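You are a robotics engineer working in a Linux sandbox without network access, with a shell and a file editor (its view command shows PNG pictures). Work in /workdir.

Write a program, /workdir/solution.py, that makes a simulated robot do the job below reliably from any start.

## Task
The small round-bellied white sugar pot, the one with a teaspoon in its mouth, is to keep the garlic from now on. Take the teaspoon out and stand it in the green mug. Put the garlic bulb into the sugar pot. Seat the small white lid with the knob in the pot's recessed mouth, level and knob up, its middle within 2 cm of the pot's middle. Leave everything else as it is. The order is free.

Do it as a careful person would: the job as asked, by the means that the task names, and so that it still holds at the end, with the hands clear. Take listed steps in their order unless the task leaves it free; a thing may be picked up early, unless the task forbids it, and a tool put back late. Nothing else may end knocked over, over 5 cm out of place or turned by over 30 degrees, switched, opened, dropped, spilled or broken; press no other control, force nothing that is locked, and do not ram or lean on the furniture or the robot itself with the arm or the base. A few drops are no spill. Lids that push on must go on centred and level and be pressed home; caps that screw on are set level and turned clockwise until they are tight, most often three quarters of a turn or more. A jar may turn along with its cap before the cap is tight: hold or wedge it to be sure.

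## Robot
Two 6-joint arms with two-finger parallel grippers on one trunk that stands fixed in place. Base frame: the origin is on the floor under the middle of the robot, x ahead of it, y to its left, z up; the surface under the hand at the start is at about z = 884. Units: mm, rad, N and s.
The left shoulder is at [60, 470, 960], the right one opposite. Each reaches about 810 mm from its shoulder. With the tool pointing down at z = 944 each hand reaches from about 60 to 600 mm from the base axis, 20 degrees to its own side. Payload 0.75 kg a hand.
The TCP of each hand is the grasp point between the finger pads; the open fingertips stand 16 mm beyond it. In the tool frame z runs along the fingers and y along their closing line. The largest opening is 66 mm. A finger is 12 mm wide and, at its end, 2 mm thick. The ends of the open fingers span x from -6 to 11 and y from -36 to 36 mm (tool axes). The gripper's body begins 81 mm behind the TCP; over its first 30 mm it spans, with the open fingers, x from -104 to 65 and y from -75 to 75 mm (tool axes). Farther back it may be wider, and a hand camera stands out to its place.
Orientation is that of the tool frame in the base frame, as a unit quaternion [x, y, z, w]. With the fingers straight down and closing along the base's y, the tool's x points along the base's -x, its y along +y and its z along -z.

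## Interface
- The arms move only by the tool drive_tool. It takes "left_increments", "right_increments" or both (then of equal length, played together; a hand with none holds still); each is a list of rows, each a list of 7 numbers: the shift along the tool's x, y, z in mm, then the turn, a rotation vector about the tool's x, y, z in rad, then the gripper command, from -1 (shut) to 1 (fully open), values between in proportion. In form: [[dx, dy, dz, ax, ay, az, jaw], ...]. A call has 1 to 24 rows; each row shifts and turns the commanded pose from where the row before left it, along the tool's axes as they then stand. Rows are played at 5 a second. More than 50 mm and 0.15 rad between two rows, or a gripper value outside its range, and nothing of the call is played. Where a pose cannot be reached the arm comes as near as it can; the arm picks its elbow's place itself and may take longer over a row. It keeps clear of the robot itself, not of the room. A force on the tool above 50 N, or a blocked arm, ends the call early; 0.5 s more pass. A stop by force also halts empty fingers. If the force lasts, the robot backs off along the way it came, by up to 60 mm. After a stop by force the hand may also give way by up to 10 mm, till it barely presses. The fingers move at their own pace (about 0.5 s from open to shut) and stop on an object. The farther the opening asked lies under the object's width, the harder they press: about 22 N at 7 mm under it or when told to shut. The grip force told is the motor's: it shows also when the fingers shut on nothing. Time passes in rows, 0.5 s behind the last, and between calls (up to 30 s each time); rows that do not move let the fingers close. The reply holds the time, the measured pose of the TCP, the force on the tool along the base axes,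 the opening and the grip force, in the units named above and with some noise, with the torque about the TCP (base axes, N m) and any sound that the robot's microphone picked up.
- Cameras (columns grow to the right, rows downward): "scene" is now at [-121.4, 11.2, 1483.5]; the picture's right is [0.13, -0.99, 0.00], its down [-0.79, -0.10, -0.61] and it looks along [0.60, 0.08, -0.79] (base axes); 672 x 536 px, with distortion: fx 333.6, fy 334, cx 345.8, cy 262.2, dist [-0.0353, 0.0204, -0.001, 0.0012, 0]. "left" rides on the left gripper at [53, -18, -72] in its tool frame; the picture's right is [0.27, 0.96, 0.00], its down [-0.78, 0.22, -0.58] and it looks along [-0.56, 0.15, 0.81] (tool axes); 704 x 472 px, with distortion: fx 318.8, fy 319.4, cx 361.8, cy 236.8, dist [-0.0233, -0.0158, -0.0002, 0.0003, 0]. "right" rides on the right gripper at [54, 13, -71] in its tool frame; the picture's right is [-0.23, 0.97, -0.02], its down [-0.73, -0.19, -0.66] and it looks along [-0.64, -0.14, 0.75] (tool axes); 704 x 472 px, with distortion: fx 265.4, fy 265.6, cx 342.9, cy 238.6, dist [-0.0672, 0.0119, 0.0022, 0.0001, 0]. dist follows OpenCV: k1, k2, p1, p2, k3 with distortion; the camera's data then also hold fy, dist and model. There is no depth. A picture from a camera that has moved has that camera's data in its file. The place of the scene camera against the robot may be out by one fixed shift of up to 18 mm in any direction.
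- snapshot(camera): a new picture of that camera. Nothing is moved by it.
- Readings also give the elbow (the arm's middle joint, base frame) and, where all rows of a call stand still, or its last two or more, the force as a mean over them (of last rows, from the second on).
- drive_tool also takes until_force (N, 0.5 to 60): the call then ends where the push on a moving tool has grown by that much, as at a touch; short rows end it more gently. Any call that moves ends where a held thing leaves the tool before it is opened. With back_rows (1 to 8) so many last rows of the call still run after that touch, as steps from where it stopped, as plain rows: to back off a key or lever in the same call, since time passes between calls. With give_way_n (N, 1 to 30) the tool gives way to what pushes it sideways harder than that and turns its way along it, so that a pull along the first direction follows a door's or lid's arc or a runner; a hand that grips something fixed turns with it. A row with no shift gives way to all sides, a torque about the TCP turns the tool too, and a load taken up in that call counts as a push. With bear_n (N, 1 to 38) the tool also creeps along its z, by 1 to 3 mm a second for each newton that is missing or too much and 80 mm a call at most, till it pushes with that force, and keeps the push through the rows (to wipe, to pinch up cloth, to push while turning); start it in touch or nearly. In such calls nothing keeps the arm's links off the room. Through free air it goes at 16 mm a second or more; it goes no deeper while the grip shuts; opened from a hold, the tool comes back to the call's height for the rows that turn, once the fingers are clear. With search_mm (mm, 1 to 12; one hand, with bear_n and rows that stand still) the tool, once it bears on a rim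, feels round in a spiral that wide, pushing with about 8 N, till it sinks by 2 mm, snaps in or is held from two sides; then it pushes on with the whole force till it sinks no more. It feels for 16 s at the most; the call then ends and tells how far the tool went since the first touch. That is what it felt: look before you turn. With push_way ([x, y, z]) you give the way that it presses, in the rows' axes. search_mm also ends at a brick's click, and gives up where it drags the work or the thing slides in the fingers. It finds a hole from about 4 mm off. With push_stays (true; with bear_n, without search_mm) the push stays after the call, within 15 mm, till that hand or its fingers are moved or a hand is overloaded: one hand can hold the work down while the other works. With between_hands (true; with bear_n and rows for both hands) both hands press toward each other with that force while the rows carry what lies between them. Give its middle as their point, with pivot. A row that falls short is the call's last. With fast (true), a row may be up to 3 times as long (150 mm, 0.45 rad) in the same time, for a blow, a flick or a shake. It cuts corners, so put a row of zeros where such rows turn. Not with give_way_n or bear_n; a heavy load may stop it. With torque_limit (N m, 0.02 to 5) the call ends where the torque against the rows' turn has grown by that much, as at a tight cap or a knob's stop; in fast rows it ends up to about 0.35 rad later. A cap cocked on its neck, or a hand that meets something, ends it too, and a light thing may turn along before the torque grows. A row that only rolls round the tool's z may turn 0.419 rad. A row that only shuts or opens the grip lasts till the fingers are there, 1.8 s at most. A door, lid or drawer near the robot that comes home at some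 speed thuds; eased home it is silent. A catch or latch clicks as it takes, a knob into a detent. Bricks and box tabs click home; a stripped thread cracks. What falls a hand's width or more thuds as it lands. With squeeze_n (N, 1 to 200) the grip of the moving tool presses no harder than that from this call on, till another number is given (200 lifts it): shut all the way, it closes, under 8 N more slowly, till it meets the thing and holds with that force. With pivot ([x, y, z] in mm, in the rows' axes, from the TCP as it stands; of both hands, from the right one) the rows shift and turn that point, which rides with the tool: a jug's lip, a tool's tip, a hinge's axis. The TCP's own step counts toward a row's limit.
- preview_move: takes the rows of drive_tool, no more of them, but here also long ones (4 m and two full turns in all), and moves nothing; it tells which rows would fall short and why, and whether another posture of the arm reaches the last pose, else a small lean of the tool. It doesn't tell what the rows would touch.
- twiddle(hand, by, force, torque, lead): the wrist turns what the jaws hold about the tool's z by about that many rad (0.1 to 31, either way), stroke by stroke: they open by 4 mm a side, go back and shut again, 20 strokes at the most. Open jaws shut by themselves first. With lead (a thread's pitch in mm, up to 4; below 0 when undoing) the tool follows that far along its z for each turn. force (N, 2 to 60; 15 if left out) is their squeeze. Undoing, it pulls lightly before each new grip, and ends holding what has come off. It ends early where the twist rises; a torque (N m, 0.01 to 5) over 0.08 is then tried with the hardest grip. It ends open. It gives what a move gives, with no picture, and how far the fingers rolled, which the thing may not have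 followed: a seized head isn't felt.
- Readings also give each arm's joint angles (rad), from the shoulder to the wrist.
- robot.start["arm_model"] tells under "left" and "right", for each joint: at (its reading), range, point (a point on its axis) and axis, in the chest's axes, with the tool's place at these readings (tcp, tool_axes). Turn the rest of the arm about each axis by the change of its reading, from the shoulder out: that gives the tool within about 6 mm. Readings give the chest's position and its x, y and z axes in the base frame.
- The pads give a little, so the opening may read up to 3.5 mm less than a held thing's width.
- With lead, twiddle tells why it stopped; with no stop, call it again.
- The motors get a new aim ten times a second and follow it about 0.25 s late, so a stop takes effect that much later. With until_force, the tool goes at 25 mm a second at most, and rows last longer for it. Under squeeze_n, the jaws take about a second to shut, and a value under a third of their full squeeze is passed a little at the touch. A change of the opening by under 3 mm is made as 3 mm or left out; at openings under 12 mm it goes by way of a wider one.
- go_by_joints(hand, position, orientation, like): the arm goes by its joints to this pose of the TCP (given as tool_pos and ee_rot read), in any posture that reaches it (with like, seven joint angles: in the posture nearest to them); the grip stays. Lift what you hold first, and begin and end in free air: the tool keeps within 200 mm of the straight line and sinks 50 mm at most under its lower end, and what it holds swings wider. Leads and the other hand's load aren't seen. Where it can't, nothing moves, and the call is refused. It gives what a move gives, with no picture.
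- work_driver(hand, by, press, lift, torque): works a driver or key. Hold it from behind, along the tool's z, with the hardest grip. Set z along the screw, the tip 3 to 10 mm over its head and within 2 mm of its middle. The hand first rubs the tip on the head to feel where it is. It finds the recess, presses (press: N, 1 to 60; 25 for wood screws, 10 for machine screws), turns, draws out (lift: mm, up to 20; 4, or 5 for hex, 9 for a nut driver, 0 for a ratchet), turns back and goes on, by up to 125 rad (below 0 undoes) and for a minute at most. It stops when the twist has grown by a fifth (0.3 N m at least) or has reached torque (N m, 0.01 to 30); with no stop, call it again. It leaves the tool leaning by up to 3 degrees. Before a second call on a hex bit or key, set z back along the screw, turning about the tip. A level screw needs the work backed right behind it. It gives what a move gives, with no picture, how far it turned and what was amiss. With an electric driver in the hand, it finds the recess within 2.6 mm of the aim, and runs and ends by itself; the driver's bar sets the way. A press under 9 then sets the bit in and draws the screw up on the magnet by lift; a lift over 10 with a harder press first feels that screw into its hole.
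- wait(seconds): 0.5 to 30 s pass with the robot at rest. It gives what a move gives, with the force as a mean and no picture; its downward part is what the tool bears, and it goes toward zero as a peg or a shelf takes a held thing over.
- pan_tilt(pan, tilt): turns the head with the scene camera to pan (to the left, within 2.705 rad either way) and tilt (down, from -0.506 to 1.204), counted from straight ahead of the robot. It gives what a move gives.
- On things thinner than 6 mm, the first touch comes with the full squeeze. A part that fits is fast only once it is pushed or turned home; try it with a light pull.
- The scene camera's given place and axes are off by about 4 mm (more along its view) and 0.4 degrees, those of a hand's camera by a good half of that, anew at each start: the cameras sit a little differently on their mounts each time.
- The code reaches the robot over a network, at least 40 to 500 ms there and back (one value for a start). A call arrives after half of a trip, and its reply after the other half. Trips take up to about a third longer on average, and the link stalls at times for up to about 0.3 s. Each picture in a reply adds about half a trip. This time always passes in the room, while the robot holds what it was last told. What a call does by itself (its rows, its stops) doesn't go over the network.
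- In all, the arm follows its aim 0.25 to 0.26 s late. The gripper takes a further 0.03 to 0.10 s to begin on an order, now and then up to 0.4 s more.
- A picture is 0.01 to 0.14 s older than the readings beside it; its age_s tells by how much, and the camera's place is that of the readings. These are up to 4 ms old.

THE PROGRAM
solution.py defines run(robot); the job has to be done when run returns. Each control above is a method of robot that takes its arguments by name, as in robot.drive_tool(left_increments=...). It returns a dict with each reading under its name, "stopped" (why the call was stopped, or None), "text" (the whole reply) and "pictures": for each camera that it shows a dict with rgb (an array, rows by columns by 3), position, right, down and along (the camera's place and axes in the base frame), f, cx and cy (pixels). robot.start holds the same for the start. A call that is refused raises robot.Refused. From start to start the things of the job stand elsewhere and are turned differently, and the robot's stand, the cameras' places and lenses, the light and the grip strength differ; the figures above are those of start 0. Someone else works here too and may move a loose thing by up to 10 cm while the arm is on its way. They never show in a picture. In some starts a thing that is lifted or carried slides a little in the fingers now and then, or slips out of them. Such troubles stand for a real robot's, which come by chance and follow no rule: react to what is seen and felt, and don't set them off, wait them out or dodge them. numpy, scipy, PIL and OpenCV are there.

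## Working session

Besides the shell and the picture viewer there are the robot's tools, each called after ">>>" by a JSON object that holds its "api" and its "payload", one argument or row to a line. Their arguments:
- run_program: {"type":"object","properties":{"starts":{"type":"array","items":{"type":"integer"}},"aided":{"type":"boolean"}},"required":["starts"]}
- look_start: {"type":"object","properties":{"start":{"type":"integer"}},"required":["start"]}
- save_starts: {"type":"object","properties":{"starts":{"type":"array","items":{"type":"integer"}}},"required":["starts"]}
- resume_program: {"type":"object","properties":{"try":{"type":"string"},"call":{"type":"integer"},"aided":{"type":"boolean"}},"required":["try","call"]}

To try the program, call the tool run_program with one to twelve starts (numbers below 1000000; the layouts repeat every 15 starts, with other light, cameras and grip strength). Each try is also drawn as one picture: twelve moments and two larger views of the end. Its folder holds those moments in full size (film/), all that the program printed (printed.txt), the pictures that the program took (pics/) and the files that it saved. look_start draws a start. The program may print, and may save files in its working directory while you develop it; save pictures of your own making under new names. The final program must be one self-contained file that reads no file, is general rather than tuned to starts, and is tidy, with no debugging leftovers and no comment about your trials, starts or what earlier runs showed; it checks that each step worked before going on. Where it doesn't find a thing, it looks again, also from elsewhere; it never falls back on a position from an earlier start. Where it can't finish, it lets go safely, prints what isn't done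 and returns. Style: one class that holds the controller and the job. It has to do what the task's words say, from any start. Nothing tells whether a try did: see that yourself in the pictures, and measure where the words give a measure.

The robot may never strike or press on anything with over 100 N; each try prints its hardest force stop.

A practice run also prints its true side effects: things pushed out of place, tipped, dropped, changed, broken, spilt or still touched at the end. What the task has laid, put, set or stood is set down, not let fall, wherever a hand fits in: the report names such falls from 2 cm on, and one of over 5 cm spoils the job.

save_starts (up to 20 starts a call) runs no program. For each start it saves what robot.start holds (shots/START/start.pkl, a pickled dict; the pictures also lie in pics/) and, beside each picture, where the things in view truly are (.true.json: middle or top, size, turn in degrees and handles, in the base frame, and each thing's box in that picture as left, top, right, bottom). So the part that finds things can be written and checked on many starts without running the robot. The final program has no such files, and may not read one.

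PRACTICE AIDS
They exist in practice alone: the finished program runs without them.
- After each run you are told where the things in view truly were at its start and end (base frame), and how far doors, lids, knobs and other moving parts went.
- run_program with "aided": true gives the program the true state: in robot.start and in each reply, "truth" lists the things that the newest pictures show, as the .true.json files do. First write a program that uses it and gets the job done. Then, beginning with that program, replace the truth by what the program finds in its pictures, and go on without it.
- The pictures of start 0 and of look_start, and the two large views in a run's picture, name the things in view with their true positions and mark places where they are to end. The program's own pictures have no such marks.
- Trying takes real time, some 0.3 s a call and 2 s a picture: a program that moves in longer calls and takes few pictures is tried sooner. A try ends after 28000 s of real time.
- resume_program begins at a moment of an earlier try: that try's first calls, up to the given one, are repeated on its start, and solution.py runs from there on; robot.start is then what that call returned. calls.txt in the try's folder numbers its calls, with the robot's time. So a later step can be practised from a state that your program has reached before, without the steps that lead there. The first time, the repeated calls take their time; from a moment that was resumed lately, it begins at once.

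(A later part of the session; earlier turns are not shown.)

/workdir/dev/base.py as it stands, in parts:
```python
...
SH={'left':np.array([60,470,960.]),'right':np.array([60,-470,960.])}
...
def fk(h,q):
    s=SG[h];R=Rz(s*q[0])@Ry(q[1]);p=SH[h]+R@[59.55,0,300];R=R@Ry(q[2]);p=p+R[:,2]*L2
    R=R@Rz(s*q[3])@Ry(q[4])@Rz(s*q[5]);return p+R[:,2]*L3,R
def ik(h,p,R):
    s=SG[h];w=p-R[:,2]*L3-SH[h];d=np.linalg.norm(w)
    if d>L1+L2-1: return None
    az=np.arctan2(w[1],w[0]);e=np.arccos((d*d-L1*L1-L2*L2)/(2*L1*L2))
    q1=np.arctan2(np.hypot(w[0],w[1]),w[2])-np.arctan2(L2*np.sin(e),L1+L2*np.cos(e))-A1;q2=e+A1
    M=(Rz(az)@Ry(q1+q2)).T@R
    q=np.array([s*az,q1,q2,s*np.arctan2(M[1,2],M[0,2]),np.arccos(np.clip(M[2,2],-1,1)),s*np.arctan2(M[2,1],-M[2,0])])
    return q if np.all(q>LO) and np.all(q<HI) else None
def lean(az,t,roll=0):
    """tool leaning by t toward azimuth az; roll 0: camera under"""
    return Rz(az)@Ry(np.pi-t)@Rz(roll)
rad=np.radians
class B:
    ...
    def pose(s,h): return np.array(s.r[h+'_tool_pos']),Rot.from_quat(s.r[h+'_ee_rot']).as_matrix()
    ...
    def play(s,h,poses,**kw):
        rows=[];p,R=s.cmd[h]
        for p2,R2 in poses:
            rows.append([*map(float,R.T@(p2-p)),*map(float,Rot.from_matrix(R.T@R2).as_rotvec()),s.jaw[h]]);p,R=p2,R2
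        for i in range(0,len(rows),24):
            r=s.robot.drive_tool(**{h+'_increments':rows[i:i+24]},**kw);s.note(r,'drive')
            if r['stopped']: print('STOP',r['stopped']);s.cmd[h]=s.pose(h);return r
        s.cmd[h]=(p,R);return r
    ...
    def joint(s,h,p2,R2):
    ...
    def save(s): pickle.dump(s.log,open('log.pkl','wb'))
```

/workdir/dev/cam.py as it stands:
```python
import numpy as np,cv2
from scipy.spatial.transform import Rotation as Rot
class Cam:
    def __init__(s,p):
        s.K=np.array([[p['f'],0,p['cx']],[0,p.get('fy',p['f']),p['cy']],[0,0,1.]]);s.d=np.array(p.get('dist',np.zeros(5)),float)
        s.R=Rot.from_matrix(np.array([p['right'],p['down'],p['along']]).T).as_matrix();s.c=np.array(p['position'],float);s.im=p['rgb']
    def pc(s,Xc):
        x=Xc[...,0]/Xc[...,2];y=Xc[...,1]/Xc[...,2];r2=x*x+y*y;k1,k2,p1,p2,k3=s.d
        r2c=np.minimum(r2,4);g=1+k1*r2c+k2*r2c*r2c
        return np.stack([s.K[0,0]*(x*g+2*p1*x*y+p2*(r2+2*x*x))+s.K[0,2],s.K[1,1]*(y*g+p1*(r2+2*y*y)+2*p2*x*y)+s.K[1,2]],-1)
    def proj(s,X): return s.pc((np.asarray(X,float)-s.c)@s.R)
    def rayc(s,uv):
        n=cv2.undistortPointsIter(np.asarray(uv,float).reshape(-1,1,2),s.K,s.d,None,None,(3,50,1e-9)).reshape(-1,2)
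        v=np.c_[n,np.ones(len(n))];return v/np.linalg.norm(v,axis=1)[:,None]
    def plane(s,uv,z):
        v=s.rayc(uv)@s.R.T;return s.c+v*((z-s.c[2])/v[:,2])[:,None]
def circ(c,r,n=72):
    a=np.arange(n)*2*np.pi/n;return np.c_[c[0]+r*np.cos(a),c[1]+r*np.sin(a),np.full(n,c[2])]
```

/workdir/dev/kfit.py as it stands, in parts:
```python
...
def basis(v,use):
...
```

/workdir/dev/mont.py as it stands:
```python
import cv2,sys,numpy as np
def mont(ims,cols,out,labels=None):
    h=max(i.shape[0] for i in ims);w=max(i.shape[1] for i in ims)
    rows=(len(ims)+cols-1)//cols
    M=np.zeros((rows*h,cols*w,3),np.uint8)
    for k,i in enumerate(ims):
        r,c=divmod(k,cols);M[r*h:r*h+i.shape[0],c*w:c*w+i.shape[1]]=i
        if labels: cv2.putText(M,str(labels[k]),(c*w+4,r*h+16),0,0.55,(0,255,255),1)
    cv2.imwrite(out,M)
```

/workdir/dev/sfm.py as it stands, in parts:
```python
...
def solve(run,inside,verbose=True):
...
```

View /workdir/dev/m0.png

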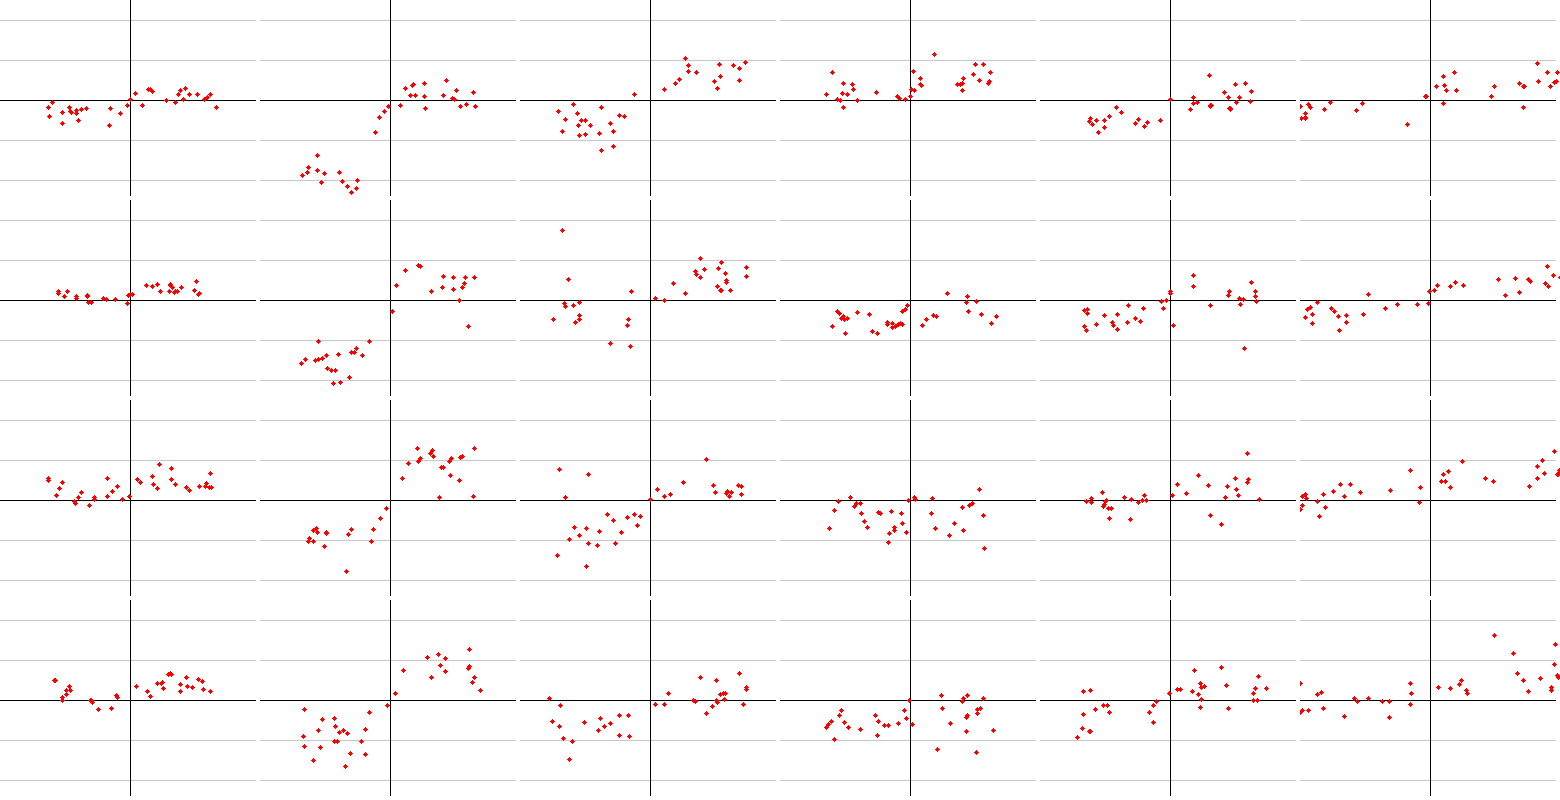

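```bash
cd /workdir && cat > dev/e4.py <<'E'
def run(robot):
    b=B(robot);T=b.T;h='right'
    b.joint('left',[300,470,1170],lean(0,0))
    p=np.array([430,-100,1080.]);R=lean(rad(65),rad(35),rad(150))
    b.joint(h,p,R);q=ik(h,p,R);out=[]
    st=rad(np.array([.05,.15,.12,.08,.08,.08]))
    for d in [1]*10+[-1]*26+[1]*26:
        q=q+d*st;b.play(h,[fk(h,q)])
        out.append(np.r_[q,b.q(h),ik(h,*b.pose(h)),b.cmd[h][0],b.pose(h)[0]])
    np.save('steps.npy',out)
    for j in [0.5,0,-0.5,-0.7,-0.8,-0.9,-1,-0.9,-0.8,-0.5,0,0.8,1]:
        b.jaw[h]=j;b.play(h,[b.cmd[h]]);print(j,b.r[h+'_finger_gap'],b.r[h+'_gripper_force'],end='; ')
E
cat dev/base.py dev/e4.py > solution.py
```

```text
(no output)
```

>>> {"api": "run_program", "payload": {
  "starts": [3]
}}

```text
start 3: the program ran to its end; ended at 74 s after 77 calls; force stops 0; side effects: none; picture: runs/005_start3/film.png
truly, at the start (base frame, mm): teaspoon middle [485.0, -78.0, 988.0], turned -76.0 degrees; mug top [561.0, 194.0, 924.0], turned 159.0 degrees; garlic bulb middle [493.0, 90.0, 943.0], turned -43.0 degrees; sugar bowl middle [485.0, -78.0, 950.0], turned -76.0 degrees; sugar bowl lid middle [464.0, -249.0, 935.0], turned 54.0 degrees; mug middle [545.0, 200.0, 965.0], turned 159.0 degrees
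truly, at the end (base frame, mm): teaspoon middle [485.0, -78.0, 988.0], turned -76.0 degrees; mug top [561.0, 194.0, 924.0], turned 159.0 degrees; garlic bulb middle [493.0, 90.0, 943.0], turned -43.0 degrees; sugar bowl middle [485.0, -78.0, 950.0], turned -76.0 degrees; sugar bowl lid middle [464.0, -249.0, 935.0], turned 54.0 degrees; mug middle [545.0, 200.0, 965.0], turned 159.0 degrees; dial middle [695.0, -283.0, 965.0], turned to 0.0 degrees (shut 0.0, open 355.0); kitchen timer middle [695.0, -283.0, 934.0], turned -41.0 degrees; dish cloth middle [783.0, -109.0, 920.0], its own corners [[646.0, 11.0, 922.0], [660.0, -238.0, 920.0], [913.0, -225.0, 920.0], [898.0, 23.0, 922.0]], 100% lying open; right hot plate heat dial middle [723.0, 191.0, 960.0], turned to 210.0 degrees (shut 210.0, open 0.0)
truly, parts that move: dial turns from 0 (shut) to 355 (open) degrees: 0 at the start, 0 to 0 on the way, 0 at the end; right hot plate heat dial turns from 210 (shut) to 0 (open) degrees: 210 at the start, 210 to 210 on the way, 210 at the end
0.5 50.0 0.0; 0 33.0 0.0; -0.5 17.0 0.0; -0.7 10.0 0.0; -0.8 6.8 0.1; -0.9 2.8 0.0; -1 0.0 24.1; -0.9 4.0 0.1; -0.8 6.0 0.0; -0.5 16.0 0.0; 0 33.0 0.1; 0.8 59.0 0.1; 1 66.0 0.1;
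```

```bash
cd /workdir/dev && python3 - <<'E'
import numpy as np,cv2,glob
from mont import mont
D=np.load(sorted(glob.glob('/workdir/runs/*/steps.npy'))[-1]);ims=[]
for j in range(6):
    im=np.full((300,420,3),255,np.uint8);c=np.degrees(D[:,j]);m=c.mean();s=280/np.ptp(c)*.8
    for col,v in[((0,0,0),c),((0,0,255),np.degrees(D[:,6+j])),((255,0,0),np.degrees(D[:,12+j]))]:
        cv2.polylines(im,[np.int32(np.c_[np.arange(len(c))*6.5,150-(v-m)*s])],False,col,1,cv2.LINE_AA)
    cv2.putText(im,'j%d ptp %.2f deg'%(j,np.ptp(c)),(5,290),0,.5,(0,0,0));ims.append(im)
mont(ims,3,'m0.png')
E
```

```text
(no output)
```

View /workdir/dev/m0.png

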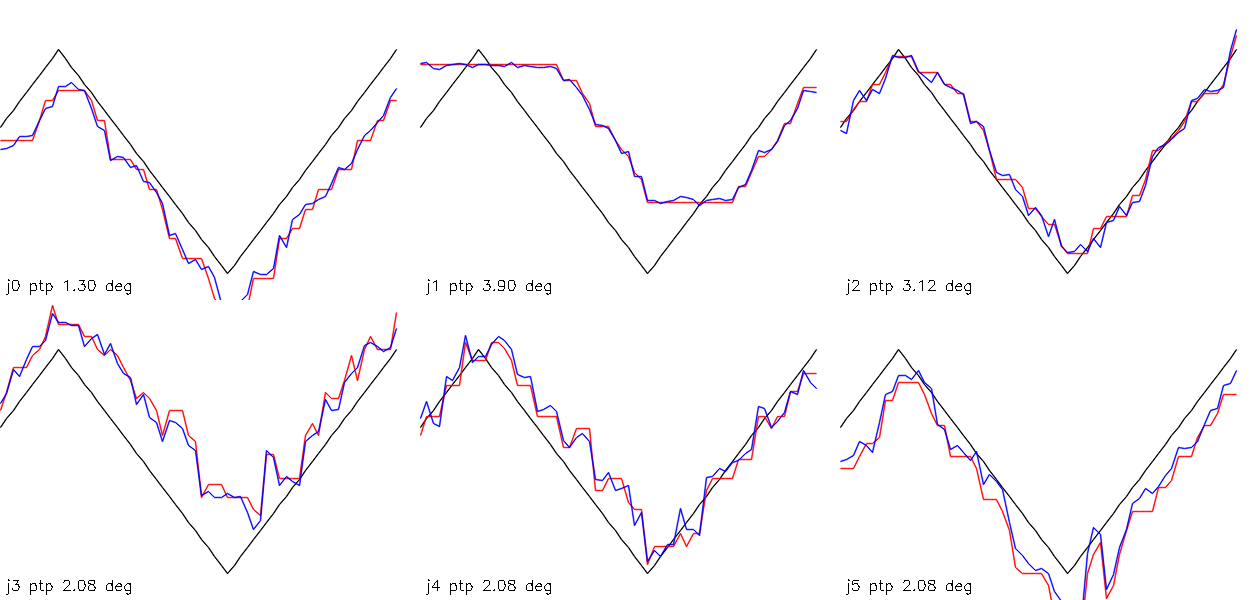

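```bash
cd /workdir/dev && cat > ft.py <<'E'
from kfit import *
from mont import mont
ims=[]
for run in['003_start0','004_start3','004_start4']:
  V,T=pickle.load(open(f'/workdir/runs/{run}/sfm.pkl','rb'))
  for h in SH:
    U=[v for v in V if v['h']==h and v['n']>30]
    for v in U: v['dir']=np.zeros(6)
    y=np.concatenate([np.r_[v['c'].c-v['c0'].c,v['e'][3:]] for v in U])
    use=['gauge','off','mount','tilt','len'];w=np.tile([1,1,1,3,3,3],len(U))/0.25
    sg=np.r_[[10]*4,[2]*6,[5]*3,[.3]*3,.5,.5,1,1]
    M=np.vstack([basis(v,use)[0] for v in U])*w[:,None];Hh=M.T@M+np.diag(sg**-2.);x=np.linalg.solve(Hh,M.T@(y*w))
    print(run,h,x[3:],np.sqrt(np.diag(np.linalg.inv(Hh)))[10:13])
    v=U[3];c=v['c0'];R=v['R'];c.c=c.c+R@x[10:13];c.R=Rot.from_rotvec(R@np.radians(x[13:16])).as_matrix()@c.R
    im=np.median([u['c'].im for u in U],0).astype(np.uint8)[:,:,::-1]
    for s in(-1,1):
        P=c.proj(v['t']+np.array([[-2,33*s,16],[9,33*s,16],[-6,33*s,0],[11,33*s,0]])@R.T);o=np.int32(P.mean(0))-40
        cr=cv2.resize(im[o[1]:o[1]+80,o[0]:o[0]+80],None,fx=3,fy=3,interpolation=cv2.INTER_CUBIC);cr=np.uint8(255*(cr/255)**.6)
        for p in P: cv2.circle(cr,tuple(np.int32((p-o+.5)*3)),2,(0,0,255),-1)
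        ims.append(cr)
mont(ims,6,'m0.png')
E
python3 ft.py
```

```text
003_start0 left [-0.91 -0.32 -1.53  0.2   2.42  1.07  1.7  -0.88  1.51 -2.    0.08  0.02 -0.04  1.29  0.51  0.75 -0.7 ] [0.2  0.29 0.85]
003_start0 right [-1.55 -0.09 -0.1   0.6   1.19  1.01  1.3  -0.84  0.94 -2.86  0.09  0.2   0.02  0.17 -0.55  0.16 -0.03] [0.17 0.29 0.52]
004_start3 left [-0.48 -0.93  0.38 -0.01  3.45 -0.29 -1.88  0.91  1.49  5.48 -0.   -0.06  0.01 -0.3  -0.35 -0.21  0.28] [0.15 0.28 0.38]
004_start3 right [-0.46  0.48 -0.08 -0.25 -1.91 -0.21 -3.53 -2.09  1.33 -6.67 -0.15  0.11 -0.06 -0.05  0.18  0.41  0.19] [0.14 0.27 0.38]
004_start4 left [ 0.85 -0.16  0.19 -0.26  1.54 -1.35 -0.77 -3.09  1.95  5.68 -0.1  -0.19  0.02 -0.11 -0.08 -0.15  0.06] [0.15 0.3  0.38]
004_start4 right [ 0.77 -0.13  0.55  0.39 -0.81 -0.83 -1.74 -1.13  1.32 -0.28 -0.04  0.09 -0.06 -0.01 -0.79 -0.01  0.11] [0.15 0.27 0.36]
```

View /workdir/dev/m0.png

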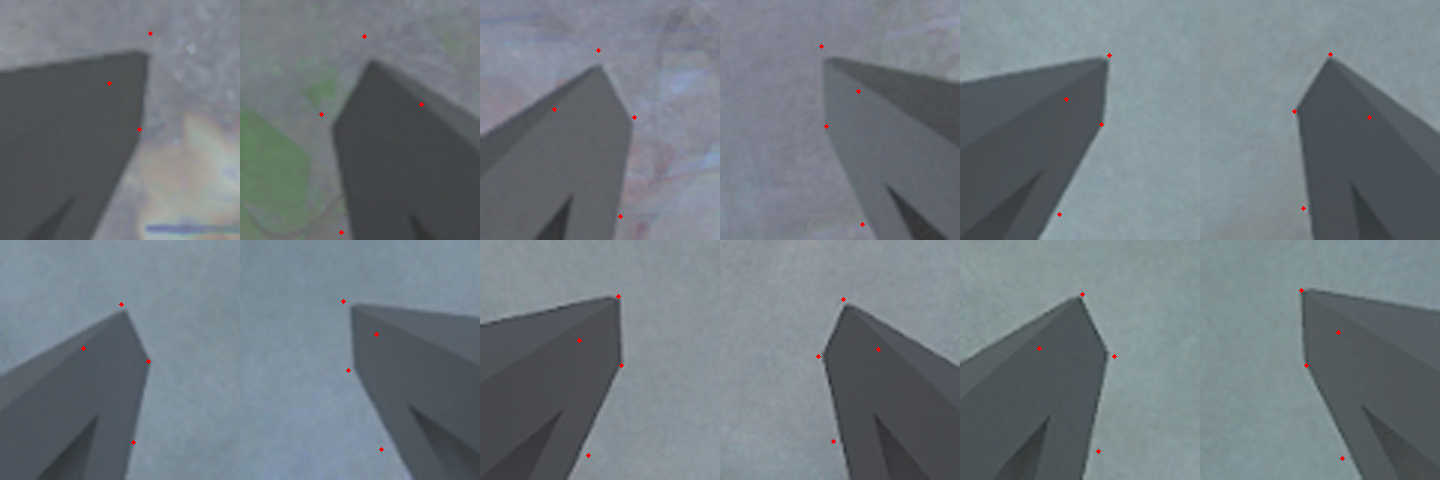

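```bash
cd /workdir/dev && cat > fe.py <<'E'
# fit the finger outline (tool frame) to the four well calibrated cameras
from kfit import *
from scipy.ndimage import map_coordinates
from mont import mont
D=[]
for run in['004_start3','004_start4']:
  V,T=pickle.load(open(f'/workdir/runs/{run}/sfm.pkl','rb'))
  for h in SH:
    U=[v for v in V if v['h']==h and v['n']>30]
    for v in U: v['dir']=np.zeros(6)
    y=np.concatenate([np.r_[v['c'].c-v['c0'].c,v['e'][3:]] for v in U])
    use=['gauge','off','mount','tilt','len'];w=np.tile([1,1,1,3,3,3],len(U))/0.25
    sg=np.r_[[10]*4,[2]*6,[5]*3,[.3]*3,.5,.5,1,1]
    M=np.vstack([basis(v,use)[0] for v in U])*w[:,None];Hh=M.T@M+np.diag(sg**-2.);x=np.linalg.solve(Hh,M.T@(y*w))
    v=U[3];c=v['c0'];R=v['R'];c.c=R.T@(c.c-v['t'])+x[10:13];c.R=Rot.from_rotvec(np.radians(x[13:16])).as_matrix()@R.T@c.R
    D.append((c,np.median([u['c'].im.mean(2) for u in U],0)))
def lines(p):
    a=np.array([p[0],33+p[6],16]);b=np.array([p[1],33+p[6],16]);o=np.array([p[2],35,16])
    return [(a,b),(a,a+[p[3],0,-25]),(o,o+[p[4],p[5],-25])]
p=np.array([-1.7,8.2,8,-5,10,7,0.3])
for it in range(4):
    O=[]
    for k,(c,im) in enumerate(D):
        for s in(-1,1):
            for l,(a,b) in enumerate(lines(p)):
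                t=np.linspace(.2,.8,7)[:,None];uv=c.proj((a+(b-a)*t)*[1,s,1]);d=uv[-1]-uv[0];n=np.array([-d[1],d[0]])/np.linalg.norm(d)
                r=np.arange(-12,12,.25);S=uv[:,None]+n*r[:,None];pr=map_coordinates(cv2.GaussianBlur(im,(0,0),1),[S[...,1],S[...,0]],order=3)
                e=r[abs(np.gradient(pr,axis=1)).argmax(1)];O.append((k,s,l,t,n,uv+n*e[:,None]))
    def res(x):
        L=lines(x[:7]);m=x[7:].reshape(-1,3)
        return np.concatenate([(D[k][0].proj((L[l][0]+(L[l][1]-L[l][0])*t)*[1,s,1]-m[k])-e)@n for k,s,l,t,n,e in O]+[x[7:]*1])
    r=least_squares(res,np.r_[p,np.zeros(12)],loss='soft_l1',f_scale=.5);p=r.x[:7];print(r.x,np.median(abs(r.fun)))
ims=[]
for c,im in D:
    im=cv2.cvtColor(np.uint8(255*(im/255)**.6),cv2.COLOR_GRAY2BGR)
    for s in(-1,1):
      for S in[[(18,-4,10,4),(-25,-13,25,17)],[(-25,-13,27,24),(-40,-16,36,30),(-52,-19,35,32),(-70,-26,24,32)]]:
        pts=np.array([[x,s*y,z] for z,x0,x1,t in S for x in(x0,x1) for y in(31.5,33+t)])
        cv2.polylines(im,[cv2.convexHull(np.int32(c.proj(pts)))],True,(0,0,255))
    ims.append(im)
mont(ims,2,'m0.png')
E
python3 fe.py
```

```text
[-1.74 39.92  8.38 -4.42  5.74 10.49  0.23  0.3  -0.05 -0.44  0.23 -0.74  0.22 -0.17 -0.21  0.04 -0.38  0.18  0.01] 0.28275360542842326
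[-1.62 73.68  8.32 -4.24  5.67  9.11  0.16  0.22  0.07 -0.41  0.42 -0.83 -0.08 -0.17 -0.02 -0.09 -0.53  0.02  0.49] 0.38061288848689223
[-4.63 90.85  8.39 -4.13  4.23 13.02  1.61  0.28 -0.38 -0.34  0.33 -0.6  -0.13 -0.13 -0.4   0.15 -0.64  0.46  0.8 ] 0.34992216333091697
[ -3.94 106.22   8.36  -4.34   4.09  13.42   1.33  -0.21  -0.     1.52   0.39  -0.68  -0.34  -0.44  -0.15   1.14   0.24   0.6   -2.07] 0.5739532055160328
```

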